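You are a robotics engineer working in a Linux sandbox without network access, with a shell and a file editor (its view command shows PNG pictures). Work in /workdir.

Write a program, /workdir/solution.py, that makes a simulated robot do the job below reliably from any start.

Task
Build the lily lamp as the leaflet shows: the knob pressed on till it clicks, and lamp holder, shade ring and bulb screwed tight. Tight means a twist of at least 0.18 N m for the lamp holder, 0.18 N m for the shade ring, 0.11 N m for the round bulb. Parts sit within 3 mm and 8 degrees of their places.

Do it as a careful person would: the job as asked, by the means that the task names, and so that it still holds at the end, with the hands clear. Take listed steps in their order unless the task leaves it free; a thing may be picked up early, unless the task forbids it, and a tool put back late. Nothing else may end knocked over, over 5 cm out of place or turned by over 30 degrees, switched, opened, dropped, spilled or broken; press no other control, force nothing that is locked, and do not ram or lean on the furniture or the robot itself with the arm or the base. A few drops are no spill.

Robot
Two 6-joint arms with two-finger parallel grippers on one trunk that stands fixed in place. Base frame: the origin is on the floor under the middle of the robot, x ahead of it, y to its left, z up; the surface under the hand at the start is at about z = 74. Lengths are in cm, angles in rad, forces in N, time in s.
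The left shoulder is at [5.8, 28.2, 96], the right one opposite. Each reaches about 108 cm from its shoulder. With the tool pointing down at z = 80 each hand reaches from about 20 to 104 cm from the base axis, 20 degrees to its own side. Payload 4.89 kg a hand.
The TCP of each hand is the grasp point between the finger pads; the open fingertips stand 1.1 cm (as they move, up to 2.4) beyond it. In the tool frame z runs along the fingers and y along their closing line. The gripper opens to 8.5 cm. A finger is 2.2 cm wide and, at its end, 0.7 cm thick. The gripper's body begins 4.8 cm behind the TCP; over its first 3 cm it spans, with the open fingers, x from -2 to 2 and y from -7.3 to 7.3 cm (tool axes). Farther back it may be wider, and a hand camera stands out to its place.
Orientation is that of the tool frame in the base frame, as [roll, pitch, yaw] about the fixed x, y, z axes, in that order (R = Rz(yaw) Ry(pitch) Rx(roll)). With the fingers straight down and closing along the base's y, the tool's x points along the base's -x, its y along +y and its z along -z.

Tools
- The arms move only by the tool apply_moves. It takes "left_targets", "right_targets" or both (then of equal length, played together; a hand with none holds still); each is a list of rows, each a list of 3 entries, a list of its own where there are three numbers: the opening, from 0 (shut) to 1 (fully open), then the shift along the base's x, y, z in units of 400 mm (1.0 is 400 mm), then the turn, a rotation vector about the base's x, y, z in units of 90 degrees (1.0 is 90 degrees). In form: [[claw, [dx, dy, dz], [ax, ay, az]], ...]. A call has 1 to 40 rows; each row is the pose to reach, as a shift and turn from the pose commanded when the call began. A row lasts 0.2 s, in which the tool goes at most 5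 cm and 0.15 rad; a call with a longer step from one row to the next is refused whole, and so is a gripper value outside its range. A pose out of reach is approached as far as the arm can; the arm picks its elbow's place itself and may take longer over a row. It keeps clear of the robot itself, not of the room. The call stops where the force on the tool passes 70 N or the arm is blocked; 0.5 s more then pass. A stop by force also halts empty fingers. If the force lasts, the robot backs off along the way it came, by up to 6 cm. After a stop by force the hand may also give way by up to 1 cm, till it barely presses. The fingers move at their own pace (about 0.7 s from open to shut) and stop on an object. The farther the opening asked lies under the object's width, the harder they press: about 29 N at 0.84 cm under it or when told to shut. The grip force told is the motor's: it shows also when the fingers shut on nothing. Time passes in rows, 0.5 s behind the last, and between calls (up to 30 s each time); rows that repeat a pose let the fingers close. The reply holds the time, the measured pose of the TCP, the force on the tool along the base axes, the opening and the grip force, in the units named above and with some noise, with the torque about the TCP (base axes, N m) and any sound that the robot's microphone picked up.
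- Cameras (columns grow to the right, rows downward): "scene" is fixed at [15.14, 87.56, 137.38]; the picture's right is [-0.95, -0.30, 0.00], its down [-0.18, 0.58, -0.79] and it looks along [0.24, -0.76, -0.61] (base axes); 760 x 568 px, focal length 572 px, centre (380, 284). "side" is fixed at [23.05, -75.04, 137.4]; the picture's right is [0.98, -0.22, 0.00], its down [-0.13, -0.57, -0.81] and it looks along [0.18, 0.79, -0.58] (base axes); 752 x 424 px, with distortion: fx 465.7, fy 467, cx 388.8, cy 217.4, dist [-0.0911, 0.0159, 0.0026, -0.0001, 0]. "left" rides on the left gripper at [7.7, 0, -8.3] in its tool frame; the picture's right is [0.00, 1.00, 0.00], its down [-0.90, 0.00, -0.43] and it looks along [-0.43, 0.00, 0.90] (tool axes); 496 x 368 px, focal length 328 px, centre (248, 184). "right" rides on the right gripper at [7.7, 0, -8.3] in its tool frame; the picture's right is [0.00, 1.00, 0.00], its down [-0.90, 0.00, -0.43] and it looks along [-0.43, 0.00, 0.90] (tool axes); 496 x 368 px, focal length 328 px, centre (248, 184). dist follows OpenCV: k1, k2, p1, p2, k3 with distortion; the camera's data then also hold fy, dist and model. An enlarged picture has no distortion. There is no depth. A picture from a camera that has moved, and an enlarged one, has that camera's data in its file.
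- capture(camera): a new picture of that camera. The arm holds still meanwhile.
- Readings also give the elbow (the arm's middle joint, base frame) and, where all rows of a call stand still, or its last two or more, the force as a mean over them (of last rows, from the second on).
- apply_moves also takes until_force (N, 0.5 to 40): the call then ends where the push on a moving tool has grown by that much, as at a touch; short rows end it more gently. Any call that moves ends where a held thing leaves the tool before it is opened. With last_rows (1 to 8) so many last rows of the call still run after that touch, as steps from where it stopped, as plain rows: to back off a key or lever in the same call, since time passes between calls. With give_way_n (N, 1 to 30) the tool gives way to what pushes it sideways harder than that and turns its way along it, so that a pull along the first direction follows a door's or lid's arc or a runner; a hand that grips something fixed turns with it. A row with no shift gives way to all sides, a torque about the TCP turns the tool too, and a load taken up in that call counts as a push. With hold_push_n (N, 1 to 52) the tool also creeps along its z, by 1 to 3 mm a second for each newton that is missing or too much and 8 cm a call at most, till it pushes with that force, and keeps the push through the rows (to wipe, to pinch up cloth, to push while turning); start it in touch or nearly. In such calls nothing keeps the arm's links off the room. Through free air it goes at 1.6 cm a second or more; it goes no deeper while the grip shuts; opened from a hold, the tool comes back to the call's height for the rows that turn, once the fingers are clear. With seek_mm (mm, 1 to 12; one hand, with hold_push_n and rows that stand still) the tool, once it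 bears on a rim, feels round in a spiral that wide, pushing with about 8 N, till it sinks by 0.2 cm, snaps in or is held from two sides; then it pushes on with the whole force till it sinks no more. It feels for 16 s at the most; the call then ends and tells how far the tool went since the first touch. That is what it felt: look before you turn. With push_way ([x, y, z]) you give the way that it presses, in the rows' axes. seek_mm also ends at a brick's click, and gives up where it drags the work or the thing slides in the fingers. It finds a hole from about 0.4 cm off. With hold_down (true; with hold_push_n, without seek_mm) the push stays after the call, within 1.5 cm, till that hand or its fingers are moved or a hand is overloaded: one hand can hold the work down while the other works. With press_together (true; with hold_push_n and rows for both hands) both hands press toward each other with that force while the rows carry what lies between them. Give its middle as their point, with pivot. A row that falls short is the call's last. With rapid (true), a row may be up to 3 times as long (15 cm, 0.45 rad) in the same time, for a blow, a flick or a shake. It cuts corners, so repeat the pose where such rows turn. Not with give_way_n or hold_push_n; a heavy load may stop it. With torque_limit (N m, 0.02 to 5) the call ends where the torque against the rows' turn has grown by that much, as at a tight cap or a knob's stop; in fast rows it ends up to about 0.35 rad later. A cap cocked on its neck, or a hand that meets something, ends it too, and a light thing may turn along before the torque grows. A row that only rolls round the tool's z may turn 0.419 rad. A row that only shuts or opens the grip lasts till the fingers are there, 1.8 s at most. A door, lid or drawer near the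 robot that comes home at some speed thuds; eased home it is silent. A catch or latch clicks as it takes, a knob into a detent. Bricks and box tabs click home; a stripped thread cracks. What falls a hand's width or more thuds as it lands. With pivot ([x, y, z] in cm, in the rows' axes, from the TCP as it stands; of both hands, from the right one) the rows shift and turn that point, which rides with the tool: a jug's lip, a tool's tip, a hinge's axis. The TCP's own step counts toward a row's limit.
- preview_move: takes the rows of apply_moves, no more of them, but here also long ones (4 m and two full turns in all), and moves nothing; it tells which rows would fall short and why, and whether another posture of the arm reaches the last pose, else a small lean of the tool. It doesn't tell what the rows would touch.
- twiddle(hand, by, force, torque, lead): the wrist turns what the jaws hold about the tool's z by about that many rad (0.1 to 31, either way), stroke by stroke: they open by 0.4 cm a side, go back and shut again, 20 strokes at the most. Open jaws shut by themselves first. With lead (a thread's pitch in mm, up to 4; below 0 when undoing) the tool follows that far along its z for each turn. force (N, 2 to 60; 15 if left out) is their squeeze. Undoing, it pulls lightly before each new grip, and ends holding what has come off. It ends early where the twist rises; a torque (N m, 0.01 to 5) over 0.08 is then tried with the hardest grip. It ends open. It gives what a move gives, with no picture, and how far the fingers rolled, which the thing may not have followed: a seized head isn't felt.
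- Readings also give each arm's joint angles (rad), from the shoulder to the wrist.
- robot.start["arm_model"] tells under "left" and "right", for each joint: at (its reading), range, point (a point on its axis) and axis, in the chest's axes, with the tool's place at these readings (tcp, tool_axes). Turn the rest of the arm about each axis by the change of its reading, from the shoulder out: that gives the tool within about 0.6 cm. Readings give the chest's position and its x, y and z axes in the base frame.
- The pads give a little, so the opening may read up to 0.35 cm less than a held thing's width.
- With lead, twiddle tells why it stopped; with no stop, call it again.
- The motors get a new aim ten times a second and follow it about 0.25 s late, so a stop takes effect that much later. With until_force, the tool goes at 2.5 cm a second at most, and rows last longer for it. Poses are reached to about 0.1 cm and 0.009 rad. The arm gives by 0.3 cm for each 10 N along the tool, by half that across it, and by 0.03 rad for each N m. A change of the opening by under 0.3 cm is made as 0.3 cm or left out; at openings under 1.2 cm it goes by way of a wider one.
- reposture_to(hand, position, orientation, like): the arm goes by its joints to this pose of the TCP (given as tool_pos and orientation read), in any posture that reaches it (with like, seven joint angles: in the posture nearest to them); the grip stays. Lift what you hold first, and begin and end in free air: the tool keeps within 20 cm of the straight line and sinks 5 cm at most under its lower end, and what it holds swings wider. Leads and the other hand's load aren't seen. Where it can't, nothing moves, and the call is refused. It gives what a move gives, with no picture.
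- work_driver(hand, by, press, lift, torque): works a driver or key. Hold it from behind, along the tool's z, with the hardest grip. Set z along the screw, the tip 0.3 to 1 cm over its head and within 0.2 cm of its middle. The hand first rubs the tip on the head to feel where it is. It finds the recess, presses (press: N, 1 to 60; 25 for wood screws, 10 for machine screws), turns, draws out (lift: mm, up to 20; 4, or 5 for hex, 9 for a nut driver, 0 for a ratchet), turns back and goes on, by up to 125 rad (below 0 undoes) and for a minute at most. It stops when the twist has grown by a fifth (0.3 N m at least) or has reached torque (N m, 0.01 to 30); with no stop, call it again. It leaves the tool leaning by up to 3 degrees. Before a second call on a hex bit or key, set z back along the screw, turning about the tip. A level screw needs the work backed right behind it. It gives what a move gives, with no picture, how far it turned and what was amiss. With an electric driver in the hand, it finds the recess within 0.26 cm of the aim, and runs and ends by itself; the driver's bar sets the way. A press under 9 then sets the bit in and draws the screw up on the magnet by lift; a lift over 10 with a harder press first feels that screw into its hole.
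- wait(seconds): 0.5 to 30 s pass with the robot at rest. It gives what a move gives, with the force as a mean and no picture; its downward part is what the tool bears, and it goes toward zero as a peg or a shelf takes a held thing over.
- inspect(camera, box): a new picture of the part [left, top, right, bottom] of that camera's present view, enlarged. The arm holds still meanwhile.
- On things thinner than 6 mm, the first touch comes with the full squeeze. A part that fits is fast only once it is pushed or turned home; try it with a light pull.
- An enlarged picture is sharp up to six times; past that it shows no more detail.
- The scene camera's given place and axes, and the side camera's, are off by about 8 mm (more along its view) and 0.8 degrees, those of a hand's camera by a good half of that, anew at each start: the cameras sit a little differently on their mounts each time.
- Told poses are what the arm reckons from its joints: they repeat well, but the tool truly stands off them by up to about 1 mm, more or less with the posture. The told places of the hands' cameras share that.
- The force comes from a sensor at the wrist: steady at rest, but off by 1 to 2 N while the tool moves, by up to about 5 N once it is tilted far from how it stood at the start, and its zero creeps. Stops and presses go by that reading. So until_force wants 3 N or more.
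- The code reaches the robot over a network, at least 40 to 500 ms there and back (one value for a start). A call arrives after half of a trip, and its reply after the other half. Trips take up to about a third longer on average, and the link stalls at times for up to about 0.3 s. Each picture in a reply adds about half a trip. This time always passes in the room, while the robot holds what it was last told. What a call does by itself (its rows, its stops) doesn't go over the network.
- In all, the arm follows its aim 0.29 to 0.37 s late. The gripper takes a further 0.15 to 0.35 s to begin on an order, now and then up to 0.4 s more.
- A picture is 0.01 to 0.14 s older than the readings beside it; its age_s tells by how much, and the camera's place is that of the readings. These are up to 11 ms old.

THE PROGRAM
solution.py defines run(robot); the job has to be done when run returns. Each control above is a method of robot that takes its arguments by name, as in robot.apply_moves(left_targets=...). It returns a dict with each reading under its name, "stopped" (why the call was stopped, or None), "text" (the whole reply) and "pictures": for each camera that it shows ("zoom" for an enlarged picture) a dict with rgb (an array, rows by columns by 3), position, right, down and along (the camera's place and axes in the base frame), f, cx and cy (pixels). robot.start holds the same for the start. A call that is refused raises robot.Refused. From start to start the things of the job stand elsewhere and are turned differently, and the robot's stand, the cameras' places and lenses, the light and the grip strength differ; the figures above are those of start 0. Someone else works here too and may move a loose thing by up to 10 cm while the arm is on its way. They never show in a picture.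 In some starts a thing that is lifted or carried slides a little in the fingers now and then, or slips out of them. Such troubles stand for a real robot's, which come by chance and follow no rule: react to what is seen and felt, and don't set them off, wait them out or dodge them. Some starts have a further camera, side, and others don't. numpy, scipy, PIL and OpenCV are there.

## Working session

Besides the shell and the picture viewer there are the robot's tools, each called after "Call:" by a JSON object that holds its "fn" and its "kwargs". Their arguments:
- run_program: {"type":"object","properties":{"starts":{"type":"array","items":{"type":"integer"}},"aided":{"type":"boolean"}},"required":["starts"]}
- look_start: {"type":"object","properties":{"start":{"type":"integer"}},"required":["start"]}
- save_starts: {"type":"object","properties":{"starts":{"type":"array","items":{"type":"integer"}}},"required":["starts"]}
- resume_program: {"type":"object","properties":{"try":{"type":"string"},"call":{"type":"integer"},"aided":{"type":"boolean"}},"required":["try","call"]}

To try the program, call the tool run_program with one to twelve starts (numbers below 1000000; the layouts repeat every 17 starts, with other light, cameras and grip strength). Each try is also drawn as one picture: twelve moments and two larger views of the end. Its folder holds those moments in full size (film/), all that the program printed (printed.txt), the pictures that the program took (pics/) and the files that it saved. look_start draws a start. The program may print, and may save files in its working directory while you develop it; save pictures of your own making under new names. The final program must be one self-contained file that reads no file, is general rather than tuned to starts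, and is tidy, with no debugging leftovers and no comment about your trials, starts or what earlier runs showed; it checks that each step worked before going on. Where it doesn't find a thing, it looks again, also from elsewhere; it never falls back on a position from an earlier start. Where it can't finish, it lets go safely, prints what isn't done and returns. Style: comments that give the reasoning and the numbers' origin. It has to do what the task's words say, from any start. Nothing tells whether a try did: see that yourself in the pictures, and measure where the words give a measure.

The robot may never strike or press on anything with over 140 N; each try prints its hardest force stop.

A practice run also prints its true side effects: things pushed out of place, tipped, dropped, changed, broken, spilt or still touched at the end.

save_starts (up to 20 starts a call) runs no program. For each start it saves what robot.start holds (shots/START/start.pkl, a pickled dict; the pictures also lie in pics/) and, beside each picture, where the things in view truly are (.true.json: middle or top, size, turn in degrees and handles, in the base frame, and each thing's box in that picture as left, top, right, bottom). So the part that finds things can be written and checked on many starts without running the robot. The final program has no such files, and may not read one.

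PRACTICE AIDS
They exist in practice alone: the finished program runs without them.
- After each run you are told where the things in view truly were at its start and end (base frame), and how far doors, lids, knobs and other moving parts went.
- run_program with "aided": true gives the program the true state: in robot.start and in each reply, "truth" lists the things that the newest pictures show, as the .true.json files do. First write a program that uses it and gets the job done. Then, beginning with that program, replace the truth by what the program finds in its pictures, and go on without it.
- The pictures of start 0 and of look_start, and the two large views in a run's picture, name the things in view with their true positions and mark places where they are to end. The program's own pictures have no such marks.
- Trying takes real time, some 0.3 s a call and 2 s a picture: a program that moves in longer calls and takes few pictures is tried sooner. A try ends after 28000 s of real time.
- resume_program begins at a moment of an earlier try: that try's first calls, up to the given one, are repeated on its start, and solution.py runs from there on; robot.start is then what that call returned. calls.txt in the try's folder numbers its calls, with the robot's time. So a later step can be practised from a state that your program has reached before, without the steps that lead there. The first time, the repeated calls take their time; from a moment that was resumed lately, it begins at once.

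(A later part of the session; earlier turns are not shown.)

```bash
cd /workdir; cat dev/src/45_lamp.py dev/src/50_plan.py dev/src/55_load.py
```

```text
# ---------------------------------------------------------------- finding the lamp

def assembled(foot, mounted):
    """The lamp's things in the base frame, from the foot's pose and the parts in its frame."""
    return [Thing(FOOT, foot)] + [Thing(part.kind, foot @ part.pose) for part in mounted]


def mean_over(views, maps, points, poses):
    """For each pose, the mean of the views' maps over the points that ride on it."""
    places = points @ poses[:, :3, :3].transpose(0, 2, 1) + poses[:, None, :3, 3]
    samples = np.array([cv2.remap(values, view.project(places).astype(np.float32), None, cv2.INTER_LINEAR,
                                  borderValue=np.nan) for view, values in zip(views, maps)])
    seen = np.isfinite(samples).sum((0, 2))
    return np.nansum(samples, (0, 2)) / np.maximum(seen, len(points))


def lamp_likeness(views, board, things, poses, screens=()):
    """How well each pose of the lamp puts these things of it onto their own colours. Only the
    points count that the screens, (shape, pose) pairs, leave in sight from high above."""
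    eye, scores, weights = inverse(shift(z=50) @ spin(x=np.pi)), [], []
    for thing in things:
        cloud = thing.kind.shape.cloud(0.5)
        points = carry(thing.pose, cloud[cloud[:, 2] <= thing.kind.painted[1]])
        if screens:
            points = points[~hidden(carry(eye, points), triangles_of(screens, eye))]
        if len(points):
            scores.append(mean_over(views, [view.likeness(thing.kind, board) for view in views],
                                    points[::len(points) // 80 + 1], poses))
            weights.append(len(points))
    return np.average(scores, axis=0, weights=weights)


def find_lamp(views, board, mounted, yaw):
    """The foot's pose to a centimetre, from overviews of the board; None if they don't show it."""
    xs, ys = (np.arange(-half, half) for half in BOARD_HALF)
    poses = np.array([upright(carry(board, (x, y, 0)), yaw) for x in xs for y in ys])
    things = assembled(np.eye(4), mounted)
    scores = lamp_likeness(views, board, [thing for thing in things if thing.kind in (FOOT, CALYX, LARGE, MEDIUM, SMALL)],
                           poses, [thing.model for thing in things])
    return poses[scores.argmax()] if scores.max() > 0.45 else None


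def find_lamp_yaw(views, board, foot, mounted):
    """The foot's pose with its turn. On the bare foot only the knob's shaft tells that: a small
    spot that is less olive than what is round it, and unlike glare is so from every side."""
    poses = np.array([foot @ spin(z=turn) for turn in np.arange(0, 360, 2) * DEG])
    if mounted:
        return poses[lamp_likeness(views, board, [part for part in mounted if part.kind in (KNOB, LEAF)], poses).argmax()]
    maps = []
    for view in views:
        olive, scale = view.likeness(FOOT, board), view.focal / norm(view.eye[:3, 3] - foot[:3, 3])
        maps.append(cv2.GaussianBlur(olive, (0, 0), 0.7 * scale) - cv2.GaussianBlur(olive, (0, 0), 0.15 * scale))
    return poses[mean_over(views, maps, SHAFT + np.outer((0.4, 0.7, 1.0), UP) * SHAFT_LENGTH, poses).argmax()]


def fit_lamp(views, foot, mounted, screens, doubt, reaches):
    """Shifts and turns the lamp till the edges of its fast parts fit; tells how well they do."""
    def placed(x):
        return shift(*x[:3]) @ foot @ spin(z=x[3])

    def scene(x):
        things = assembled(placed(x), mounted)
        return [(view, *thing.model, [other.model for other in things if other is not thing] + screens)
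                for view in views for thing in things if thing.kind in (FOOT, KNOB, HOLDER)]

    x, worth = fit_edges(scene, doubt, reaches)
    return placed(x), worth


def calibrate(views, foot, reaches):
    """Sets a camera's mount from its pictures of the bare foot, and gives the foot's pose. The
    mount is told to be off by some 5 mm and 0.5 degrees; rolling the hand tells that from the foot's place."""
    camera, start = views[0].camera, views[0].camera.mount

    def scene(x):
        camera.mount = start @ pose(x[:3], rot(x[3:6]))
        return [(view, FOOT.shape, shift(x[6], x[7]) @ foot @ spin(z=x[8]), ()) for view in views]

    x, worth = fit_edges(scene, [0.5] * 3 + [0.01] * 3 + [1, 1, 0.05], reaches)
    return scene(x)[0][2], (worth.mean() if len(worth) else 0.0)

# ------------------------------------------------------------------ keeping clear

CORNERS = np.array(list(itertools.product((-1, 1), repeat=3)))
JOINT_RADIUS = 6.0      # of balls round the joints of the wrist
LEAST_ROOM = 0.3        # three times the error of the arm and of what is measured


def box_distances(coordinates, gap):
    """How far each of the hand's boxes is from points, whose x, y and z in the tool's frame are given."""
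    middles, halves = hand_boxes(round(gap, 1))
    return np.sqrt(sum(np.maximum(np.abs(along - middle[:, None]) - half[:, None], 0) ** 2
                       for along, middle, half in zip(coordinates, middles.T, halves.T)))


class Room:
    """What the hand must keep clear of. The fingertips may come close to what they work
    on (near); everything else of the hand, and all other things (far), want more room."""

    def __init__(self, board, near, far):
        self.board = board
        rim = BOARD.cloud(0.4)
        rim = rim[(rim[:, 2] == 0) & np.any(np.abs(rim[:, :2]) > BOARD_HALF - 0.01, axis=1)]
        close = np.vstack([carry(board, rim)] + [thing.cloud() for thing in near])
        self.points = np.asfortranarray(np.vstack([close] + [thing.cloud() for thing in far]))
        self.is_near = np.arange(len(self.points)) < len(close)
        self.tree = cKDTree(self.points)

    def headroom(self, points):
        """How far points are from the ground and from the zones of things that aren't measured:
        the leaflet, which leans back from just behind the board and ends at z = 100.5; the potted
        flowers beyond the board's far right corner; and the robot's own trunk."""
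        x, y, _ = np.moveaxis(carry(inverse(self.board), points), -1, 0)
        z = points[..., 2]
        leaflet = np.maximum(0.89 * (BOARD_HALF[0] + 0.5 + 0.5 * (z - TABLE_LEVEL) - x), z - 101.5)
        flowers = np.max([24 - x, y + 46, z - 110], axis=0)
        trunk = np.maximum(points[..., 0] - 16, z - 112)
        return np.min([z - ground_level(self.board, points), leaflet, flowers, trunk], axis=0)

    def hand_room(self, T, gap):
        """The room round the hand at T, up to 4 cm; below zero if even the fingertips lack theirs."""
        middles, halves = hand_boxes(round(gap, 1))
        free = self.headroom(carry(T, middles[:, None] + halves[:, None] * CORNERS)).min(1)
        tips, rest = free[:4].min(), min(free[4:].min(), 4.0)
        x, y, z = local = (T[:3, :3].T @ (self.points - T[:3, 3]).T).astype(np.float32)
        around = (np.abs(x - 2) < 12) & (np.abs(y) < 12) & (np.abs(z + 13) < 20)
        if around.any():
            distances = box_distances(local[:, around], gap)
            to_tips, near = distances[:4].min(0), self.is_near[around]
            tips = min(tips, to_tips[near].min(initial=4))
            rest = min(rest, to_tips[~near].min(initial=4), distances[4:].min())
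        return rest if tips > 0.08 else -1.0

    def way_room(self, poses, gap):
        """The least room round the hand along a way."""
        least = np.inf
        for T in poses:
            least = min(least, self.hand_room(T, gap))
            if least < LEAST_ROOM:
                break
        return least

    def room_for(self, points):
        return min(self.tree.query(points, distance_upper_bound=8)[0].min(), self.headroom(points).min())

    def suits(self, arm, T):
        """Whether the arm reaches T with its wrist clear."""
        return arm.reaches(T) and self.room_for(arm.solve(T)[1]) > JOINT_RADIUS

    def allows(self, hand, goal):
        """Whether a hand, with its load as that sits now, can set this down at a goal and let go."""
        way = above(goal @ inverse(hand.load.pose))
        return all(self.suits(hand, T) for T in way) and self.way_room(way, width_of(hand.load.kind) + PLAY) >= LEAST_ROOM


# ---------------------------------------------------------------- planning a grip

# For each kind: the width that the pads close on; the heights on the part, best first, that the pads'
# lowest corner may come down to (over the petals' necks, over the holder's flange); and the directions
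# in which they can close (on a whorl between the petals).
ALL_ROUND, BETWEEN_PETALS = np.arange(0, 360, 15), np.arange(30, 360, 60)
GRIPS = {KNOB: (2.2, (0.3,), ALL_ROUND), SLEEVE: (2.18, (0.7, 0.3), ALL_ROUND),
         LEAF: (2.37, (0.2, 0.45), ALL_ROUND), CALYX: (2.58, (0.5,), np.arange(0, 360, 18)),
         HOLDER: (2.72, (2.2,), ALL_ROUND), RING: (4.16, (0.25, 0.5), ALL_ROUND),
         BULB: (2 * GLOBE_RADIUS, (GLOBE_HEIGHT - 1,), ALL_ROUND),
         LARGE: (4.1, (0.5,), BETWEEN_PETALS), MEDIUM: (4.1, (0.5,), BETWEEN_PETALS), SMALL: (4.1, (0.5,), BETWEEN_PETALS)}
PLAY = 0.9              # how much wider than a part the fingers open
STEEPEST = 65 * DEG     # beyond this lean the wrist comes down to the table


def width_of(kind):
    return GRIPS[kind][0]


def grip(kind, closing, lean, floor, lying):
    """The tool's pose in a part's frame: closing across its axis in the given direction, and
    leaning from that axis about the closing line."""
    tip, slant = tip_reach(width_of(kind)), abs(lean)
    axes = spin(z=closing - np.pi / 2) @ spin(y=-lean) @ FINGERS_DOWN
    if kind is BULB:
        return shift(z=GLOBE_HEIGHT) @ axes @ shift(z=GLOBE_HEIGHT - floor - tip)
    if slant > np.pi / 2:
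        return turned_over(kind) @ grip(kind, -closing, np.sign(lean) * (np.pi - slant), 0.3, lying)
    # A leaning pad covers most of a low hub if its lowest corner is near the part's axis. On a lying
    # part its other corner (the pad is 2.2 wide) has to stay 0.2 over the ground.
    aside = max(0.3, 1.1 - 1.55 * slant, (2.2 * np.cos(slant) - width_of(kind) / 2 + 0.2) if lying else 0)
    corners = carry(axes, [(-1.1, 0, tip), (1.1, 0, tip)])
    lowest, other = corners[np.argsort(corners[:, 2])]
    return pose(unit((lowest - other) * [1, 1, 0]) * aside + floor * UP - lowest) @ axes


def grips(kind, tilt, straight):
    """All grips on a part that is so tilted, each with a cost. A straight grip has the tool along its axis."""
    _, floors, closings = GRIPS[kind]
    leans = [0.0] if straight else np.unique(np.round(np.append(np.arange(-170, 180, 10) * DEG, [tilt, -tilt]), 3))
    rolls = np.arange(-90, 90, 30) * DEG if kind is BULB and not straight else [0.0]    # a ball takes any
    for closing, lean, roll, (rank, floor) in itertools.product(closings * DEG, leans, rolls, enumerate(floors)):
        yield 0.15 * rank + 0.3 * abs(roll), grip(kind, closing, lean, floor, tilt > 60 * DEG) @ spin(z=roll)


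def spares_petals(kind, G):
    """Whether the shut fingers touch only the hub. If they met a petal, they would turn the part."""
    cloud = kind.shape.cloud(0.15)
    reach = norm(cloud[:, :2])
    petals = cloud[(reach > width_of(kind) / 2 + 0.1) & (reach < 4.5)]
    return not kind.period or box_distances(carry(inverse(G), petals).T, width_of(kind)).min() > 0.08


def grip_centre(kind):
    """The place on a part's axis that lies between the pads."""
    floor = GRIPS[kind][1][0]
    return UP * (GLOBE_HEIGHT if kind is BULB else (floor + min(kind.height, floor + 2)) / 2)


def squared(thing):
    """The frames to lay grips out in. A round part's is turned so that x points downhill, which makes
    one closing line level; a reversible part has one for each end."""
    T = thing.pose
    if not thing.kind.period:
        T = pose(T[:3, 3], rot(between(UP, T[:3, 2])) @ rot((0, 0, np.arctan2(T[1, 2], T[0, 2]) * (tilt_of(T) > 0.01))))
    return [T, T @ turned_over(thing.kind)] if thing.kind.reversible and tilt_of(T) > 45 * DEG else [T]


def lean_of(tool):
    return np.pi - tilt_of(tool)


def way_in(P, threaded):
    """The poses on the way to a grip P: a start, a place to look from, and one just over it.
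    The way runs along the fingers, or along the rod if the part is threaded onto that."""
    over = shift(z=2) @ P
    return [shift(z=back) @ over if threaded else over @ shift(z=-back) for back in (9, 4.5, 0)]


def above(T, heights=(0, 1.5, 3.5, 6, 9, 12, 16)):
    return [shift(z=height) @ T for height in heights]


class Plan:
    """A hand, a part with the tool's pose on it (both in the base frame), and where the part goes."""

    def __init__(self, arm, thing, pick, goal, cost):
        self.arm, self.thing, self.pick, self.goal, self.cost = arm, thing, pick, goal, cost


def best_plan(arms, thing, goals, pick_room, place_room, lamp_room, straight=False, shunned=()):
    """The cheapest grip that can take a thing and bring it to one of the goal poses, or None.
    Leaning costs, so does little room, and so does reaching over to the other arm's side.

    The goals differ only by turns about the upright. pick_room has the thing in it; lamp_room and
    place_room haven't. Plans like the shunned ones are passed over."""
    kind, gap = thing.kind, width_of(thing.kind) + PLAY
    options = []
    for T in squared(thing):
        for cost, G in grips(kind, tilt_of(T), straight):
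            at_pick, at_goal = lean_of(T @ G), lean_of(goals[0] @ G)
            if max(at_pick, at_goal) < STEEPEST:
                # Fingers that close on a slope push the part along before they both hold it.
                options.append((cost + at_pick ** 2 + at_goal ** 2 + at_goal + 2 * (T @ G)[2, 1] ** 2, T, G))

    rooms = {}

    def room_to_place(Q):
        key = np.round(Q, 2).tobytes()
        if key not in rooms:
            rooms[key] = min(place_room.hand_room(Q, gap - PLAY), place_room.way_room(above(Q), gap))
        return rooms[key]

    best = None
    for cost, T, G in sorted(options, key=lambda option: option[0]):
        if best and cost + 0.15 > best.cost:
            break
        if not spares_petals(kind, G) or not any(room_to_place(goal @ G) >= LEAST_ROOM for goal in goals):
            continue
        P = T @ G
        path = way_in(P, thing.threaded)
        path += above(path[0], (4, 8, 13))
        able = [arm for arm in arms if all(pick_room.suits(arm, X) for X in [P] + path[:4])
                and not any(plan.arm is arm and norm(rotvec(P @ inverse(plan.pick))) < 0.3
                            and norm(P[:3, 3] - plan.pick[:3, 3]) < 2 for plan in shunned)]
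        room = pick_room.way_room([P] + path, gap) if able else 0
        if room < LEAST_ROOM or not (thing.threaded or all(
                lamp_room.room_for(carry(X @ inverse(P), thing.cloud(0.6))) > 0.2 for X in path)):
            continue
        for arm, goal in itertools.product(able, goals):
            Q = goal @ G
            total = (cost + 0.3 / min(room, 2) + 0.01 * max(0, arm.sign * P[1, 3] + 5))
            if (best and total + 0.15 > best.cost) or not arm.reaches(Q):
                continue
            total += 0.01 * abs(arm.roll_at(P) - arm.roll_at(Q)) + 0.3 * max(0, abs(arm.roll_at(Q)) - 2.5, abs(arm.roll_at(P)) - 2.5)
            if room_to_place(Q) < LEAST_ROOM:
                continue
            total += 0.3 / min(room_to_place(Q), 2)
            if (best is None or total < best.cost) and all(place_room.suits(arm, X) for X in above(Q, (0, 16))):
                best = Plan(arm, Thing(kind, T, thing.threaded), P, goal, total)
    return best


def alike(kind, T):
    """The poses in which a part would look as it does at T; for a round part, a choice of them."""
    return [T @ spin(z=turn) for turn in np.arange(0, TURN - 1e-6, kind.period or 15 * DEG)]


# ------------------------------------------------------------- a part in the fingers

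def slips(kind):
    """Ways for a part to have moved in the fingers, in a frame with y along the closing line and z along
    the part. The pads keep it centred between them and, unless it is a ball, square to them."""
    moves = [shift(x=0.4), shift(z=0.4)] + [spin(y=swing) for swing in (0.15, 0.35, 0.7)]
    if kind is BULB:
        moves += [spin(x=0.15), spin(x=0.35)]
    if kind.period:
        moves += [spin(z=0.1), spin(z=0.2), spin(z=0.35)]
    return moves + [inverse(move) for move in moves]


def fit_load(part, own, side, screens):
    """Fits a held part to the picture of its hand's own camera and to one from the side.
    Gives the part and how well its edges fit."""
    kind, closing = part.kind, own.tool[:3, 1]
    across = unit(np.cross(closing, part.pose[:3, 2]))
    frame = pose(carry(part.pose, grip_centre(kind)), np.stack([across, closing, np.cross(across, closing)], 1))
    ray, behind_hand = unit(frame[:3, 3] - own.eye[:3, 3]), screens + [(hand_shape(own.gap, whole=True), own.tool)]
    # The last four are the pictures' own errors: the first tells the distance only by the part's
    # size, to about 1.5 mm, and the second is off by as much as the other arm is.
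    doubt = (0.2, 0.02, 0.2, 0.06 if kind is BULB else 0.005, 0.06, 0.1, 0.15, 0.06, 0.06, 0.06)

    def fitted(slip):
        def moved(x):
            return slip @ pose(x[:3], rot(x[3:6]))

        def scene(x):
            T = frame @ moved(x) @ inverse(frame) @ part.pose
            return [(own, kind.shape, pose(x[6] * ray) @ T, screens), (side, kind.shape, pose(x[7:]) @ T, behind_hand)]

        x, worth = fit_edges(scene, doubt, (0.3, 0.15, 0.08, 0.04))
        return (worth.mean() if len(worth) > 10 else 0.0), moved(x)

    worth, slip = fitted(np.eye(4))
    for _ in range(3):
        better, other = max((fitted(slip @ move) for move in slips(kind)), key=lambda entry: entry[0])
        if better < worth + 0.02:
            break
        worth, slip = better, other
    # Unless the part has plainly slid, the distance at which it was taken is better than both.
    if norm(slip[:3, 3]) < 0.2:
        along = ray @ frame[:3, :3]
        slip = pose(-along * (along @ slip[:3, 3])) @ slip
    else:
        worth, slip = fitted(slip)
    return Thing(kind, frame @ slip @ inverse(frame) @ part.pose), worth
```

```bash
cd /workdir; cat dev/src/60_bench.py
```

```text
# --------------------------------------------------------------------- the leaflet

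class Step:
    """A step of the leaflet. Heights are those of the part's underside over the foot's: where it sits,
    and where it first meets a rim or its thread. A screwed part has a twist that the task asks
    for and a twist to aim at."""

    def __init__(self, kind, height, entry, yaw=0, place=(0, 0), twist=None):
        self.kind, self.twist, self.depth = kind, twist, entry - height
        self.seat = upright((*place, height), yaw * DEG)


# The turns are read off the leaflet's view from above, relative to the knob. Screwing the holder and
# the ring takes the parts under them along by 1 to 4 degrees, so those are set a little the other way.
# The twists aim at least 0.06 N m over what is asked, four times the noise in reading them. The holder
# gets the most: ring and bulb pass their twist on to it, and if it gave way it would take the whorls round.
DRAG = 2
HOLDER_TOP = 14.2 + HOLDER.height
STEPS = [Step(KNOB, FOOT_TOP, FOOT_TOP + SHAFT_LENGTH, place=SHAFT[:2]),
         Step(SLEEVE, 2.2, ROD_TOP), Step(LEAF, 5.0, ROD_TOP, 200 + DRAG),
         Step(SLEEVE, 6.2, ROD_TOP), Step(LEAF, 9.0, ROD_TOP, 20 + DRAG),
         Step(SLEEVE, 10.2, ROD_TOP), Step(CALYX, 13.0, ROD_TOP, DRAG),
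         Step(HOLDER, 14.2, 14.7, twist=(0.18, 0.34)),
         Step(LARGE, 14.8, HOLDER_TOP, DRAG), Step(MEDIUM, 16.0, HOLDER_TOP, 30 + DRAG),
         Step(SMALL, 17.2, HOLDER_TOP, DRAG),
         Step(RING, 18.4, 18.9, twist=(0.18, 0.245)), Step(BULB, 17.5, 18.35, twist=(0.11, 0.17))]

# Large parts of a plain colour are looked for first, so that they can't be taken for smaller ones.
SEARCH_ORDER = (LARGE, MEDIUM, SMALL, CALYX, LEAF, BULB, HOLDER, RING, KNOB, SLEEVE)

# From here, beside its parking place, the right hand's camera can be turned on any place over the board.
LOOKOUT = np.array([46.0, -60.0, 112.0])


# ------------------------------------------------------------ looking at the bench

class Hand(Arm):
    """An arm with its camera, and with its load: a thing whose pose is told in the tool's frame."""

    def __init__(self, link, side):
        super().__init__(link, side)
        self.camera, self.load = Camera(), None
        self.home = self.rolled(pose(PARKING * self.mirror) @ FINGERS_DOWN, 0)

    def held(self, tool):
        return Thing(self.load.kind, tool @ self.load.pose)

    def look(self, at=None, half=None):
        """A picture; if a place is given, enlarged to reach half cm above and below it."""
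        if at is None:
            picture = self.link.call("capture", camera=self.side)["pictures"][self.side]
        else:
            seen = carry(inverse(self.pose @ self.camera.mount), at)
            size = PICTURE_SIZE * np.clip(2 * PICTURE_FOCAL * half / seen[2] / PICTURE_SIZE[1], 1 / SHARPEST_ZOOM, 1)
            corner = np.clip((PICTURE_SIZE - size) / 2 + PICTURE_FOCAL * seen[:2] / seen[2], 0, PICTURE_SIZE - size)
            box = np.concatenate([corner, corner + size]).astype(int).tolist()
            picture = self.link.call("inspect", camera=self.side, box=box)["pictures"]["zoom"]
        return View(self.camera, picture, self.pose, self.gap)

    def gaze(self, at, distance, bearing, slant, pixel=(248, 130)):
        """The tool's pose for a look at a place, from a bearing and so far off the upright. The
        usual pixel lies clear of the fingers, 16 degrees from their direction."""
        T = upright((0, 0, 0), bearing + np.pi) @ spin(y=16 * DEG - slant) @ FINGERS_DOWN
        ray = unit(np.append((pixel - PICTURE_SIZE / 2) / PICTURE_FOCAL, 1))
        return shift(*(at - carry(T @ self.camera.mount, distance * ray))) @ T


class Bench:
    """What is known of the board, the lamp and the loose parts, and the looks that find it out."""

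    def __init__(self, link):
        self.hands = [Hand(link, side) for side in ("left", "right")]
        self.board = self.foot = None
        self.mounted = []           # the parts on the lamp, in the foot's frame
        self.loose = []
        self.sighted_by = None      # the hand that has last measured the lamp's place
        self.astray = False         # whether the lamp wasn't where it was expected

    @property
    def lamp(self):
        return assembled(self.foot, self.mounted)

    @property
    def fixtures(self):
        return [Thing(kind, self.board @ T) for kind, T in FIXTURES]

    @property
    def stand(self):
        return self.fixtures[0]

    @property
    def coming(self):
        """The next step's part in its place, as a list. It is kept clear of, as it may already be there."""
        return [Thing(step.kind, self.foot @ step.seat) for step in STEPS[len(self.mounted):][:1]]

    def others(self, thing):
        return [other for other in self.lamp + self.coming + self.fixtures + self.loose if other is not thing]

    def around(self, thing, loose):
        """The things that may hide this one or be taken for it; not the foot, if it lies on that."""
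        on_foot = int(norm((thing.middle - self.foot[:3, 3])[:2]) < FOOT_RADIUS)
        return [other for other in self.lamp[on_foot:] + self.fixtures + loose
                if other is not thing and norm(other.middle - thing.middle) < 25]

    def needed(self, kind):
        return sum(step.kind is kind for step in STEPS[len(self.mounted):])

    # ---- getting about

    def travel(self, hand, B):
        """Straight up, across and straight down to B. The way across is over the lamp's top,
        so it stays free even if somebody has moved things. The other hand makes room first."""
        for other in self.hands:
            if other is not hand:
                self.park(other)
        self.cross(hand, B)

    def park(self, hand):
        if norm(hand.pose[:3, 3] - hand.home[:3, 3]) > 2:
            self.cross(hand, hand.home)

    def cross(self, hand, B):
        """Takes the first free way to B that is all within the arm's reach, or else the one that is most so."""
        A, room = hand.pose, Room(self.board, [], self.lamp + self.coming + self.loose)
        below = max(T[2, 3] - hand.held(T).cloud()[:, 2].min() for T in (A, B)) if hand.load else 0
        lowest = max(thing.cloud()[:, 2].max() for thing in self.lamp + self.coming) + max(below, 3) + 2

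        def free(T):
            return (room.hand_room(T, hand.gap) > 1 and room.room_for(hand.solve(T)[1]) > JOINT_RADIUS
                    and (not hand.load or room.room_for(hand.held(T).cloud(0.6)) > 1))

        ways = []
        for height in lowest + np.arange(0, 25, 4):
            for (up, out), (down, back) in itertools.product(hand.climbs(A, height), hand.climbs(B, height)):
                across = hand.arc((up + out)[-1], (down + back)[-1])
                if across and all(map(free, out + across + back)):
                    ways.append(up + out + across + (down + back)[-2::-1] + [B])
                    if all(map(hand.reaches, ways[-1])):
                        return hand.follow(ways[-1])
        if not ways:
            raise OutOfReach(f"the {hand.side} arm has no free way")
        return hand.follow(min(ways, key=lambda way: sum(not hand.reaches(T) for T in way)))

    def close_views(self, hands, at, half, marks, screens, slant):
        """Two enlarged pictures of a place by one hand, from at least 28 degrees apart. The marks should show
        past the screens; the first picture is taken near the given slant. The hand stays back where it must."""
        room, options = Room(self.board, [], self.others(None)), []
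        for hand, back, tilt, bearing in itertools.product(hands, (0, 10, 20), np.arange(4) * 15 * DEG, np.arange(12) * 30 * DEG):
            T = hand.gaze(at, max(24, 3 * half) + back, bearing, tilt)
            if hand.reaches(T):
                to_camera = inverse(T @ hand.camera.mount)
                unseen = hidden(carry(to_camera, marks), triangles_of([thing.model for thing in screens], to_camera))
                options.append((3 * unseen.mean() + 0.06 * back + 0.02 * hand.sign * at[1], tilt, hand, T))
        views, roll = [], 0.0
        for wanted in (slant, 30 * DEG):
            options.sort(key=lambda o: o[0] + abs(o[1] - wanted) + 0.1 * abs(o[2].roll_at(o[3]) - roll))
            for _, _, hand, T in options:
                way = unit((T @ hand.camera.mount)[:3, 3] - at)
                if (all(view.camera is hand.camera and way @ unit(view.eye[:3, 3] - at) < np.cos(28 * DEG) for view in views)
                        and all(room.suits(hand, X) and room.hand_room(X, hand.gap) > 2.5 for X in above(T, (0, 4, 8)))):
                    with contextlib.suppress(OutOfReach):
                        self.travel(hand, T)
                        views.append(hand.look(at, half))
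                        roll = hand.roll
                        break
        return views

    def side_view(self, hand, at, half):
        """A picture of what a hand holds, which the other hand takes from its own side."""
        other = next(other for other in self.hands if other is not hand)
        way = LOOKOUT * other.mirror - at
        T = other.gaze(at, norm(way), np.arctan2(way[1], way[0]), np.arccos(unit(way)[2]))
        other.swing(T)
        view = other.look(at, half)
        other.swing(other.home)
        return view

    # ---- the first look

    def find_workplace(self):
        """Finds the board and the foot from high above, where nothing can be in the arms' way."""
        for x in (56, 44, 68):
            views = []
            for hand in self.hands:
                T = hand.gaze(np.array([x, 4 - 24 * hand.sign, BOARD_LEVEL]), 66, -hand.sign * np.pi / 2, 0)
                hand.go(raised(hand.pose, 112))
                hand.swing(T)
                views.append(hand.look())
            self.board = find_board(views)
            if self.board is not None:
                for view in views:
                    balance(view, self.board)
                self.foot = find_lamp(views, self.board, [], 0.0)
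            if self.foot is not None:
                return
        raise Setback("the board with the lamp's foot isn't to be seen")

    def calibrate_camera(self, hand):
        """Six looks at the foot, at other rolls, distances, slants and places in the picture."""
        at, views = carry(self.foot, 6 * UP), []
        room = Room(self.board, [], self.lamp)
        for roll, distance, slant, pixel in ((-2.4, 27, 16, (248, 130)), (-0.8, 36, 16, (130, 110)), (0.8, 27, 16, (330, 130)),
                                             (2.4, 36, 16, (248, 170)), (0, 30, 36, (248, 130)), (0, 30, -4, (248, 130))):
            side = hand.rolled(pose(at + 20 * UP) @ FINGERS_DOWN, roll)[:3, 0]
            T = raised(hand.gaze(at, distance, np.arctan2(side[1], side[0]), slant * DEG, pixel), BOARD_LEVEL + ROD_TOP + 6)
            if room.suits(hand, T) and room.hand_room(T, hand.gap) > 2:
                self.travel(hand, T)
                views.append(hand.look(at, 8))
        if len(views) < 3:
            raise Setback(f"the {hand.side} arm can't get over the foot")
        foot, _ = calibrate(views, self.foot, (1.0, 0.6, 0.3, 0.15))
        foot, worth = calibrate(views, find_lamp_yaw(views, self.board, foot, []), (0.15, 0.07, 0.04))
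        if worth < 0.45:
            hand.camera.mount, self.foot = NOMINAL_MOUNT, None
            raise Setback(f"the foot's pictures don't fit the {hand.side} camera")
        self.foot, self.sighted_by = foot, hand

    # ---- taking stock

    def survey(self, places, height):
        """Pictures straight down on these places of the board's frame."""
        views = []
        for x, y in places:
            at = carry(self.board, (x, y, 0))
            hand = self.hands[int(y < 0)]
            for bearing in hand.sign * np.array([-90, 180, 90, 0]) * DEG:
                T = hand.gaze(at, height, bearing, 0)
                if hand.reaches(T):
                    self.travel(hand, T)
                    views.append(hand.look())
                    break
        return views

    def lamp_views(self, hand):
        """Close pictures that show the knob's place and the lamp's top, if any can."""
        things = self.lamp + self.coming
        top = max(ROD_TOP, *(thing.pose[2, 3] - BOARD_LEVEL + thing.kind.height for thing in things))
        marks = carry(self.foot, [SHAFT + 1.8 * UP, (0, 0, top + 0.2)])
        return self.close_views([hand], carry(self.foot, 0.5 * top * UP), 0.7 * top, marks, things, 30 * DEG)

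    def sight_lamp(self, hand, screens=()):
        """Measures the lamp's place with the hand that is to work on it, so that most
        of that arm's own error cancels. Gives the pictures."""
        views, foot = self.lamp_views(hand), self.foot
        if self.astray:
            foot, _ = fit_lamp(views, foot, [], [], (1, 1, 0.01, 0.01), (1.0, 0.6, 0.3, 0.15))
            foot = find_lamp_yaw(views, self.board, foot, self.mounted)
        foot, worth = fit_lamp(views, foot, self.mounted, [thing.model for thing in screens],
                               (0.3, 0.3, 0.003, 0.05), (0.4, 0.2, 0.1, 0.05))
        self.correct_foot(foot, len(worth) > 50 and worth.mean() > 0.4)
        self.sighted_by = hand
        return views

    def correct_foot(self, foot, fits):
        """Takes a new measure of the foot's pose. Two pictures tell its turn by the knob, and only to about
        2 degrees, far worse than the six of the calibration. So a smaller change is taken for noise."""
        self.astray = not fits
        if self.astray:
            raise Setback("the lamp isn't where it was")
        turn = wrap(yaw_of(foot) - yaw_of(self.foot))
        told = bool(self.mounted) and abs(turn) > 2.5 * DEG
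        self.foot = upright((*foot[:2, 3], BOARD_LEVEL), yaw_of(self.foot) + turn * told)

    def find_threaded(self, views):
        """The next step's part if close pictures of the lamp show it there, at whatever turn; else None."""
        part, screens, best = self.coming[0], [thing.model for thing in self.lamp], (0.0, None)
        for turn in np.arange(0, part.kind.period + 1e-6, 12 * DEG):
            seen, worth = fit_thing(Thing(part.kind, part.pose @ spin(z=turn)), views, screens,
                                    (0.1, 0.1, 0.3, 0.03, 0.03, 0.1), (0.5, 0.3, 0.15, 0.08, 0.05))
            if tilt_of(seen.pose) < 6 * DEG and norm((seen.pose - part.pose)[:2, 3]) < 0.4:
                best = max(best, (worth + colour_share(seen, views, self.board, screens), seen), key=lambda entry: entry[0])
            if best[0] > 1.3:
                break
        return Thing(part.kind, best[1].pose, threaded=True) if best[0] > 1.0 else None

    def examine(self, guess, beside):
        """A loose part's exact pose from close by, or None if it isn't there."""
        cloud, near = guess.cloud(0.6), self.around(guess, beside)
        views = self.close_views(self.hands, guess.middle, guess.kind.shape.radius + 1.5,
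                                 cloud[::len(cloud) // 30 + 1], self.lamp + near, 0.0)
        return measure(guess, views, self.board, near) if len(views) == 2 else None

    def take_stock(self):
        """Finds the lamp and measures all parts that are still to go onto it. What a
        round of pictures doesn't show is sought in the next, from other places."""
        self.loose = []
        rounds = (([(-4, y) for y in (42, 24, 6, -6, -24, -42)], 42),
                  ([(x, y) for y in (50, 30, 12, -12, -30, -50) for x in (-16, 10)], 42),
                  ([(x, y) for y in (60, 20, -20, -60) for x in (-10, 20)], 56))
        for number, (places, height) in enumerate(rounds):
            views = self.survey(places, height)
            if number == 0:
                self.board = fit_board(views, self.board, (1.0, 0.4, 0.2))
                self.loose += filter(None, [self.find_threaded(self.find_lamp_again(views))])
            guesses = []
            for kind in SEARCH_ORDER:
                missing = self.needed(kind) - sum(thing.kind is kind for thing in self.loose)
                if missing > 0:     # from the second round on it may also have fallen onto the foot
                    guesses += search(views, kind, missing, self.board, self.lamp[int(number > 0):] + self.loose + guesses)
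            guesses.sort(key=lambda guess: guess.middle[1])
            while guesses:
                thing = self.examine(guesses.pop(), self.loose + guesses)
                if thing:
                    self.loose.append(thing)
            if len(self.loose) >= len(STEPS) - len(self.mounted):
                return

    def find_lamp_again(self, views):
        """Finds the lamp in pictures from above, measures its place, and gives the close pictures of it."""
        foot = find_lamp(views, self.board, self.mounted, yaw_of(self.foot))
        if foot is None and self.astray:
            raise Setback("the lamp isn't to be seen")
        foot = self.foot if foot is None else foot      # the close pictures will tell
        hand = self.hands[int(foot[1, 3] < 0)]
        if self.astray or norm(foot[:2, 3] - self.foot[:2, 3]) > 1.5:
            self.foot, self.astray = foot, bool(self.mounted)
            if not self.mounted:    # only the calibration tells the turn as finely as the knob needs it
                self.calibrate_camera(hand)
        return self.sight_lamp(hand, self.coming)
```

```bash
cd /workdir; cat dev/src/70_build.py
```

```text
# ------------------------------------------------------------------------ building

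ATTEMPTS = 5        # at each step
HOVER = 3.0         # how high over its way in a held part is measured
STROKE = 2.75       # the roll on either side of a screwing stroke; 40 rows of ROW_TURN allow 2.8
STROKE_PUSH = 4     # keeps a part on its thread, and the foot on the board
RISEN = 0.1         # a twist (N m) that is twice what a free thread takes


class Builder:
    """Takes the parts and puts them onto the lamp."""

    def __init__(self, robot):
        self.link = Link(robot)
        self.bench = Bench(self.link)
        self.tried = []         # plans that have been begun; after a setback another grip is chosen
        self.taken = None       # the part in hand, as it lay

    # ---- choosing

    def plan(self, thing, goals, straight=False):
        bench = self.bench
        rest = [other for other in bench.loose if other is not thing]
        fast = bench.lamp + bench.fixtures
        return best_plan(bench.hands, thing, goals, Room(bench.board, [thing], rest + fast),
                         Room(bench.board, fast, rest), Room(bench.board, [], bench.lamp), straight, self.tried)

    def free_spots(self, thing):
        """Three places on the board with room for a thing and the hand, roomy and near ones first."""
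        bench = self.bench
        tree = cKDTree(np.vstack([other.cloud(0.6)[:, :2] for other in bench.others(thing)]))
        places = carry(bench.board, [(x, y, 0) for x in np.arange(-10, 11, 2) for y in np.arange(-36, 37, 2)])
        room = np.minimum(tree.query(places[:, :2])[0] - thing.kind.shape.radius, 8)
        # With the tool upright an arm can't come within 28 cm of its base.
        out = np.min([norm((places - hand.base)[:, :2]) for hand in bench.hands], axis=0) > 34
        spots = []
        for i in np.argsort(0.05 * norm(places - thing.middle) - room):
            if room[i] > 1.5 and out[i] and all(norm(places[i] - spot) > 6 for spot in spots + [thing.middle]):
                spots.append(places[i])
        return spots[:3]

    def resting_poses(self, thing):
        """Ways to leave a thing, each at any turn: upright if that can be, else as it lies now. One grip
        can't right a part that is upside down, so that is laid on its side instead."""
        kind, spots, tilt = thing.kind, self.free_spots(thing), tilt_of(thing.pose)
        standing = ([Thing(kind, self.bench.stand.pose)] if kind is BULB
                    else [resting(kind, np.eye(3), spot, BOARD_LEVEL) for spot in spots])
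        axes = rot((0, kind.lying, 0)) if tilt > 135 * DEG else squared(thing)[0][:3, :3]
        lying = [resting(kind, axes, spot, BOARD_LEVEL) for spot in spots if tilt > 10 * DEG]
        for left in standing + lying:
            yield [pose(left.middle) @ spin(z=turn) @ pose(-left.middle) @ left.pose for turn in np.arange(0, 360, 15) * DEG]

    def detour(self, thing):
        """A plan that leaves a thing in the open, where it is easier to take, or None."""
        return next(filter(None, (self.plan(thing, goals) for goals in self.resting_poses(thing))), None)

    # ---- taking and putting down

    def take(self, plan):
        """Takes a part up, after a last look on the way down: somebody may have moved it."""
        bench, hand, thing = self.bench, plan.arm, plan.thing
        known = min(bench.loose, key=lambda other: norm(other.middle - thing.middle))
        self.tried.append(plan)
        hand.set_fingers(width_of(thing.kind) + PLAY)
        bench.travel(hand, way_in(plan.pick, thing.threaded)[0])
        screens = [other.model for other in bench.around(known, bench.loose)]
        view = hand.look(thing.middle, thing.kind.shape.radius + 1.5)
        seen, worth = fit_thing(thing, [view], screens, (0.2, 0.2, 0.003, 0.001, 0.001, 0.03), (0.3, 0.15, 0.08, 0.05))
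        if worth < 0.4 or colour_share(seen, [view], bench.board, screens) < 0.3:
            raise Setback(f"the {thing.kind.name} isn't where it was")
        P = seen.pose @ inverse(thing.pose) @ plan.pick
        start, near, over = way_in(P, thing.threaded)
        try:
            stopped = hand.play(hand.line(hand.pose, near, 0.5) + hand.line(near, over, 0.5) + hand.line(over, P, 0.25),
                                until_force=4)
            if stopped and norm(hand.pose[:3, 3] - P[:3, 3]) > 0.25:
                raise Setback(f"the hand touched something on its way to the {thing.kind.name}")
            held = inverse(hand.pose) @ seen.pose
            hand.set_fingers(0)
            if abs(hand.gap - width_of(thing.kind)) > 0.3:
                hand.set_fingers(width_of(thing.kind) + PLAY)
                raise Setback(f"the fingers didn't get the {thing.kind.name}")
            hand.load, self.taken = Thing(thing.kind, shift(y=-carry(held, grip_centre(thing.kind))[1]) @ held), thing
            bench.loose.remove(known)
        finally:
            back = over if norm(hand.pose[:3, 3] - P[:3, 3]) < 2 else hand.pose
            hand.follow(hand.line(hand.pose, back, 0.7) + hand.line(back, start, 2))

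    @staticmethod
    def check_grip(hand, kind):
        if hand.gap < width_of(kind) - 0.4:
            hand.load = None
            raise Setback(f"the {kind.name} isn't between the fingers")

    def measure_load(self, hand):
        """Measures how the part sits in the fingers: it may have slid or swung since it was taken."""
        bench, part = self.bench, hand.held(hand.pose)
        self.check_grip(hand, part.kind)
        own = hand.look(part.middle, part.kind.shape.radius + 1)
        side = bench.side_view(hand, part.middle, part.kind.shape.radius + 1)
        seen, worth = fit_load(part, own, side, [thing.model for thing in bench.lamp + [bench.stand]])
        if worth < 0.35:
            raise Setback(f"the {part.kind.name} doesn't sit in the fingers as it was taken")
        hand.load = Thing(part.kind, inverse(own.tool) @ seen.pose)

    def lower(self, hand, goal, depth=0.0):
        """Brings the held part down till it touches at a goal that lies so deep under a rim that
        it has to pass. Tells whether it got past the rim.

        A stop takes effect a quarter of a second late, so the steps are short where a touch is
        expected: the foot tips over at 4 N sideways on the rod's top. The bores leave less play
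        than the arm's own error, so a part that catches on the rim is felt in."""
        kind = hand.load.kind

        def height():
            return hand.held(hand.pose).pose[2, 3] - goal[2, 3]

        def sink(to, force, step):
            touched = height() > to and hand.feel(to - height(), force, step)
            self.check_grip(hand, kind)
            return touched

        hand.go(raised(goal @ inverse(hand.load.pose), hand.pose[2, 3]))
        if depth and (sink(depth + 0.5, 3.5, 0.4) or sink(depth - 0.7, 3.5, 0.1)):
            if height() > depth + 0.5:      # that isn't the rim, so nothing may be forced
                return False
            if kind is KNOB:    # it is tight from the shaft's top on, and clicks at 10 to 20 N
                sink(-2.2, 25, 0.1)
                if self.link.clicked:
                    return True
            else:
                hand.seek(4)
            self.measure_load(hand)     # a part that swings in the fingers feels as if it sank
            if height() > depth - 0.45 or tilt_of(hand.held(hand.pose).pose) > 12 * DEG:
                return False
        sink(0.5, 10 if depth else 3.5, 0.4)
        return sink(-0.7, 4, 0.1)

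    @staticmethod
    def release(hand, kind):
        """Opens the fingers and draws them straight up."""
        hand.set_fingers(width_of(kind) + PLAY)
        hand.load = None
        hand.go(shift(z=3) @ hand.pose, 1.0)

    def depth_of(self, goal):
        """How deep a place to leave a part lies under a rim: only the bulb's stand has one."""
        return STAND.height if norm(goal[:3, 3] - self.bench.stand.pose[:3, 3]) < 1 else 0.0

    def move_aside(self, plan):
        """Moves a part to another place on the board, or the bulb into its stand."""
        bench, hand, kind, depth = self.bench, plan.arm, plan.thing.kind, self.depth_of(plan.goal)
        self.take(plan)
        bench.travel(hand, shift(z=depth + HOVER) @ plan.goal @ inverse(hand.load.pose))
        self.measure_load(hand)
        if not self.lower(hand, plan.goal, depth):
            raise Setback(f"the {kind.name} doesn't go into its stand")
        self.release(hand, kind)
        thing = bench.examine(Thing(kind, plan.goal), bench.loose)
        if thing is None:
            raise Setback(f"the {kind.name} isn't where it was put down")
        bench.loose.append(thing)

    def put_down(self, hand):
        """Leaves the held part at the first free place that its grip allows, or else where it came from."""
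        bench, kind = self.bench, hand.load.kind
        room = Room(bench.board, bench.fixtures, bench.lamp + bench.loose)
        places = (next((goal for goal in goals if room.allows(hand, goal)), None) for goals in self.resting_poses(self.taken))
        for goal in itertools.chain((goal for goal in places if goal is not None), [self.taken.pose]):
            with contextlib.suppress(OutOfReach):
                bench.travel(hand, shift(z=self.depth_of(goal) + HOVER) @ goal @ inverse(hand.load.pose))
                if self.lower(hand, goal, self.depth_of(goal)):
                    return self.release(hand, kind)
        raise Setback(f"there is no place to put the {kind.name} down")

    def empty_hands(self):
        for hand in self.bench.hands:
            if hand.load:
                hand.set_fingers(0)
                if hand.gap > width_of(hand.load.kind) - 0.4:
                    self.put_down(hand)
            hand.load = None
            if hand.opening == 0:
                hand.set_fingers(hand.gap + PLAY)

    # ---- pressing and screwing

    def press(self, hand, step):
        """Presses the knob home with shut fingertips, as it would only slide between the pads."""
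        bench = self.bench
        top, room = carry(bench.foot @ step.seat, KNOB.height * UP), Room(bench.board, bench.lamp[:1], bench.loose)
        # The tool leans a little, so that only one edge of the fingertips meets the knob's middle.
        poses = [pose(top) @ spin(z=way) @ spin(y=lean) @ FINGERS_DOWN @ shift(x=1.1 * np.sign(lean), z=-tip_reach(0))
                 for lean in (10 * DEG, -10 * DEG, 20 * DEG, -20 * DEG) for way in np.arange(0, 360, 30) * DEG]
        poses = [T for T in poses if room.suits(hand, T) and room.way_room(above(T), 0) > 1]
        if not poses:
            raise Setback("the knob can't be reached from above")
        hand.set_fingers(0)
        bench.travel(hand, shift(z=1.5) @ poses[0])
        # Push fits take up to 30 N, under which the arm gives 1 to 2 cm.
        hand.feel(-4.5, 35, 0.1)
        hand.go(shift(z=3) @ hand.pose, 1.0)

    @staticmethod
    def turn_about(hand, centre, angle, **options):
        """Turns the tool about the upright through a centre, clockwise from above for a positive angle."""
        start, count = hand.pose, int(np.ceil(abs(angle) / ROW_TURN))
        return hand.play([pose(centre) @ spin(z=-angle * (i + 1) / count) @ pose(-centre) @ start
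                          for i in range(count)], **options)

    def stroke(self, hand, centre):
        """Turns as far as the wrist goes, under a light push. Tells whether the twist has risen."""
        return self.turn_about(hand, centre, STROKE - hand.roll, hold_push_n=STROKE_PUSH, torque_limit=RISEN) is not None

    def start_thread(self, hand, step, goal):
        """Sets the held part onto its thread and turns it. Tells whether it then withstands a pull
        of 5 N, half of what would lift the lamp."""
        entry = shift(z=step.depth) @ goal
        # A part that stands on the rim instead would be thrown off by the turning.
        if not self.lower(hand, entry) or hand.held(hand.pose).pose[2, 3] > entry[2, 3] + 0.45:
            return False
        self.stroke(hand, goal[:3, 3])
        self.check_grip(hand, step.kind)
        return hand.feel(0.8, STROKE_PUSH + 5, 0.1)

    def tighten(self, hand, step, centre):
        """Grips, and turns in small steps with a reading at rest after each, since a stop by torque
        comes up to 0.35 rad late. Gives the greatest twist, as a mean of three readings."""
        zero = np.mean([self.link.call("wait", seconds=0.5)[f"{hand.side}_moment"][2] for _ in range(4)])
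        hand.set_fingers(0)
        # The foot slips on the board at 0.3 N m; this push of about 8 N nearly doubles that.
        hand.play([shift(z=-0.25) @ hand.pose])
        readings, twists = [0.0, 0.0], []
        for _ in range(45):
            self.turn_about(hand, centre, 0.028)
            readings.append(hand.read("moment")[2] - zero)
            twists.append(np.mean(readings[-3:]))
            # If it hasn't risen for ten steps, the fingers are slipping, or the part isn't down yet.
            if twists[-1] > step.twist[1] or (len(twists) > 15 and twists[-1] < twists[-11] + 0.02):
                break
        return max(twists)

    def screw(self, hand, step):
        """Turns a part down in strokes till the twist rises, and tightens it. The threads take up to five turns."""
        kind, seat, risen = step.kind, self.bench.foot @ step.seat, False
        T = seat @ grip(kind, 0, 0, GRIPS[kind][1][0] + 0.2, False)
        if norm(hand.pose[:3, 3] - T[:3, 3]) > 5:
            hand.set_fingers(width_of(kind) + PLAY)
            self.bench.travel(hand, hand.rolled(shift(z=3) @ T, -STROKE))
        for _ in range(10):
            hand.set_fingers(width_of(kind) + PLAY)
            hand.go(hand.rolled(T, hand.roll), 0.5)
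            hand.twist(-STROKE - hand.roll)
            hand.go(hand.rolled(T, -STROKE))
            twist = self.tighten(hand, step, seat[:3, 3]) if risen else 0.0
            if twist > step.twist[0] + 0.04:
                return self.release(hand, kind)
            if twist < RISEN:       # a part that is nearly tight gets only a new grip; a stroke would overdo it
                hand.set_fingers(0)
                self.check_grip(hand, kind)
                risen = self.stroke(hand, seat[:3, 3])
        raise Setback(f"the {kind.name} doesn't get tight")

    # ---- the steps

    def plan_step(self, step):
        """The best way to do a step. If there is none, the part or a neighbour is first moved aside."""
        bench = self.bench
        for _ in range(4):
            things = [thing for thing in bench.loose if thing.kind is step.kind]
            things = [thing for thing in things if thing.threaded] or things
            if not things:
                raise Setback(f"the {step.kind.name} isn't to be seen")
            plans = [self.plan(thing, alike(step.kind, bench.foot @ step.seat), bool(step.twist)) for thing in things]
            if any(plans):
                return min(filter(None, plans), key=lambda plan: plan.cost)
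            gaps = {other: cKDTree(things[0].cloud(0.6)).query(other.cloud(0.6))[0].min() for other in bench.loose}
            neighbours = [other for other in sorted(gaps, key=gaps.get) if gaps[other] < 6 and other not in things]
            plan = next(filter(None, map(self.detour, things + neighbours)), None)
            if plan is None:
                break
            self.move_aside(plan)
        self.tried.clear()
        raise Setback(f"the {step.kind.name} can't be taken as it lies")

    def aim_at_lamp(self, hand, step):
        """A last look past the held part, from almost the posture in which it goes on."""
        bench = self.bench
        view = hand.look(carry(bench.foot, 0.5 * (step.seat[2, 3] + step.depth) * UP), 8)
        foot, worth = fit_lamp([view], bench.foot, bench.mounted, [hand.held(hand.pose).model],
                               (0.1, 0.1, 0.003, 0.001), (0.2, 0.1, 0.05))
        if len(worth) > 50:
            bench.correct_foot(foot, worth.mean() > 0.3)

    def put_on(self, step):
        """Takes a step's part and leaves it on the lamp. Gives the hand that did it."""
        bench = self.bench
        plan = self.plan_step(step)
        hand, seat = plan.arm, inverse(bench.foot) @ plan.goal
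        if step.kind is KNOB:       # only the calibration tells the foot's turn finely enough to hit the shaft
            bench.calibrate_camera(hand)
        elif bench.sighted_by is not hand:
            bench.sight_lamp(hand)
        self.take(plan)
        planned = hand.load.pose
        if step.twist:
            seat = seat @ spin(z=hand.roll_at(bench.foot @ seat @ inverse(hand.load.pose)) + STROKE)
        for _ in range(3):
            bench.travel(hand, shift(z=step.depth + HOVER) @ bench.foot @ seat @ inverse(hand.load.pose))
            self.measure_load(hand)
            self.aim_at_lamp(hand, step)
            goal = bench.foot @ seat
            # If the part has swung in the fingers, the hand has to lean in a way that wasn't planned.
            swung = norm(between(hand.load.pose[:3, 2], planned[:3, 2])) > 8 * DEG
            if swung and not Room(bench.board, bench.lamp + bench.fixtures, bench.loose).allows(hand, shift(z=0.4) @ goal):
                raise Setback(f"the {step.kind.name} has swung too far in the fingers")
            if self.start_thread(hand, step, goal) if step.twist else self.lower(hand, goal, step.depth):
                self.release(hand, step.kind)
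                return hand
        raise Setback(f"the {step.kind.name} doesn't go on")

    def mount(self, step):
        """Does one step of the leaflet and checks it in close pictures."""
        bench, kind = self.bench, step.kind
        # A part that may already be fast on the lamp is never lifted again: the lamp would come along.
        begun = [thing for thing in bench.loose if thing.threaded and (step.twist or kind is KNOB)]
        if begun:
            hand = bench.sighted_by
            bench.loose.remove(begun[0])
        else:
            self.link.clicked = False
            hand = self.put_on(step)
        if step.twist:
            self.screw(hand, step)
            bench.sighted_by = None     # the foot may have gone along a little
        elif kind is KNOB and not self.link.clicked:
            self.press(hand, step)
        self.confirm(hand, step)
        bench.mounted.append(Thing(kind, step.seat))

    def confirm(self, hand, step):
        """Looks whether a step's part sits within a part of what the task allows: 3 mm and 8 degrees."""
        bench, kind = self.bench, step.kind
        part = bench.find_threaded(bench.lamp_views(hand))
        if part is None:
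            raise Setback(f"the {kind.name} isn't on the lamp")
        off = inverse(bench.foot @ step.seat) @ part.pose
        if abs(off[2, 3]) > 0.25 or (kind.period and abs(wrap(yaw_of(off), kind.period)) > 4 * DEG):
            raise Setback(f"the {kind.name} doesn't sit right")
        return part

    def get_ready(self):
        bench = self.bench
        self.empty_hands()
        if bench.foot is None:
            bench.find_workplace()
        for hand in bench.hands:
            if hand.camera.mount is NOMINAL_MOUNT:
                bench.calibrate_camera(hand)
        bench.take_stock()

    def step_back(self):
        """Takes the hands well away from the lamp, and tells which petals a last look finds turned."""
        bench, hand = self.bench, self.bench.hands[0]
        self.empty_hands()
        if bench.foot is None:
            return []
        bench.park(hand)
        things = bench.lamp
        views = bench.close_views([hand], carry(bench.foot, 12 * UP), 15, carry(bench.foot, [SHAFT]), things, 45 * DEG)
        turned_off = []
        for part in things[1:]:
            if part.kind in (LARGE, MEDIUM, SMALL):
                screens = [other.model for other in things if other is not part]
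                seen, _ = fit_thing(part, views, screens, (0.1, 0.1, 0.1, 0.01, 0.01, 0.2), (0.8, 0.4, 0.2, 0.1))
                if abs(yaw_of(inverse(part.pose) @ seen.pose) + DRAG * DEG) > 8 * DEG:
                    turned_off.append(part.kind.name)
        return turned_off

    def build(self):
        """Goes through the steps. After a setback it frees its hands and looks at everything anew."""
        bench, setbacks = self.bench, [0] * len(STEPS)
        while len(bench.mounted) < len(STEPS) and max(setbacks) < ATTEMPTS:
            try:
                self.get_ready()
                while len(bench.mounted) < len(STEPS):
                    self.mount(STEPS[len(bench.mounted)])
            except Setback as setback:
                setbacks[len(bench.mounted)] += 1
                print(f"Step {len(bench.mounted) + 1}: {setback}.")
        left = [step.kind.name for step in STEPS[len(bench.mounted):]]
        try:
            left += [f"{name} (turned too far)" for name in self.step_back()]
        except Setback as setback:
            print(f"While clearing the hands: {setback}.")
        print("Not done: " + ", ".join(left) + "." if left else "The lamp is built.")


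def run(robot):
    Builder(robot).build()
```

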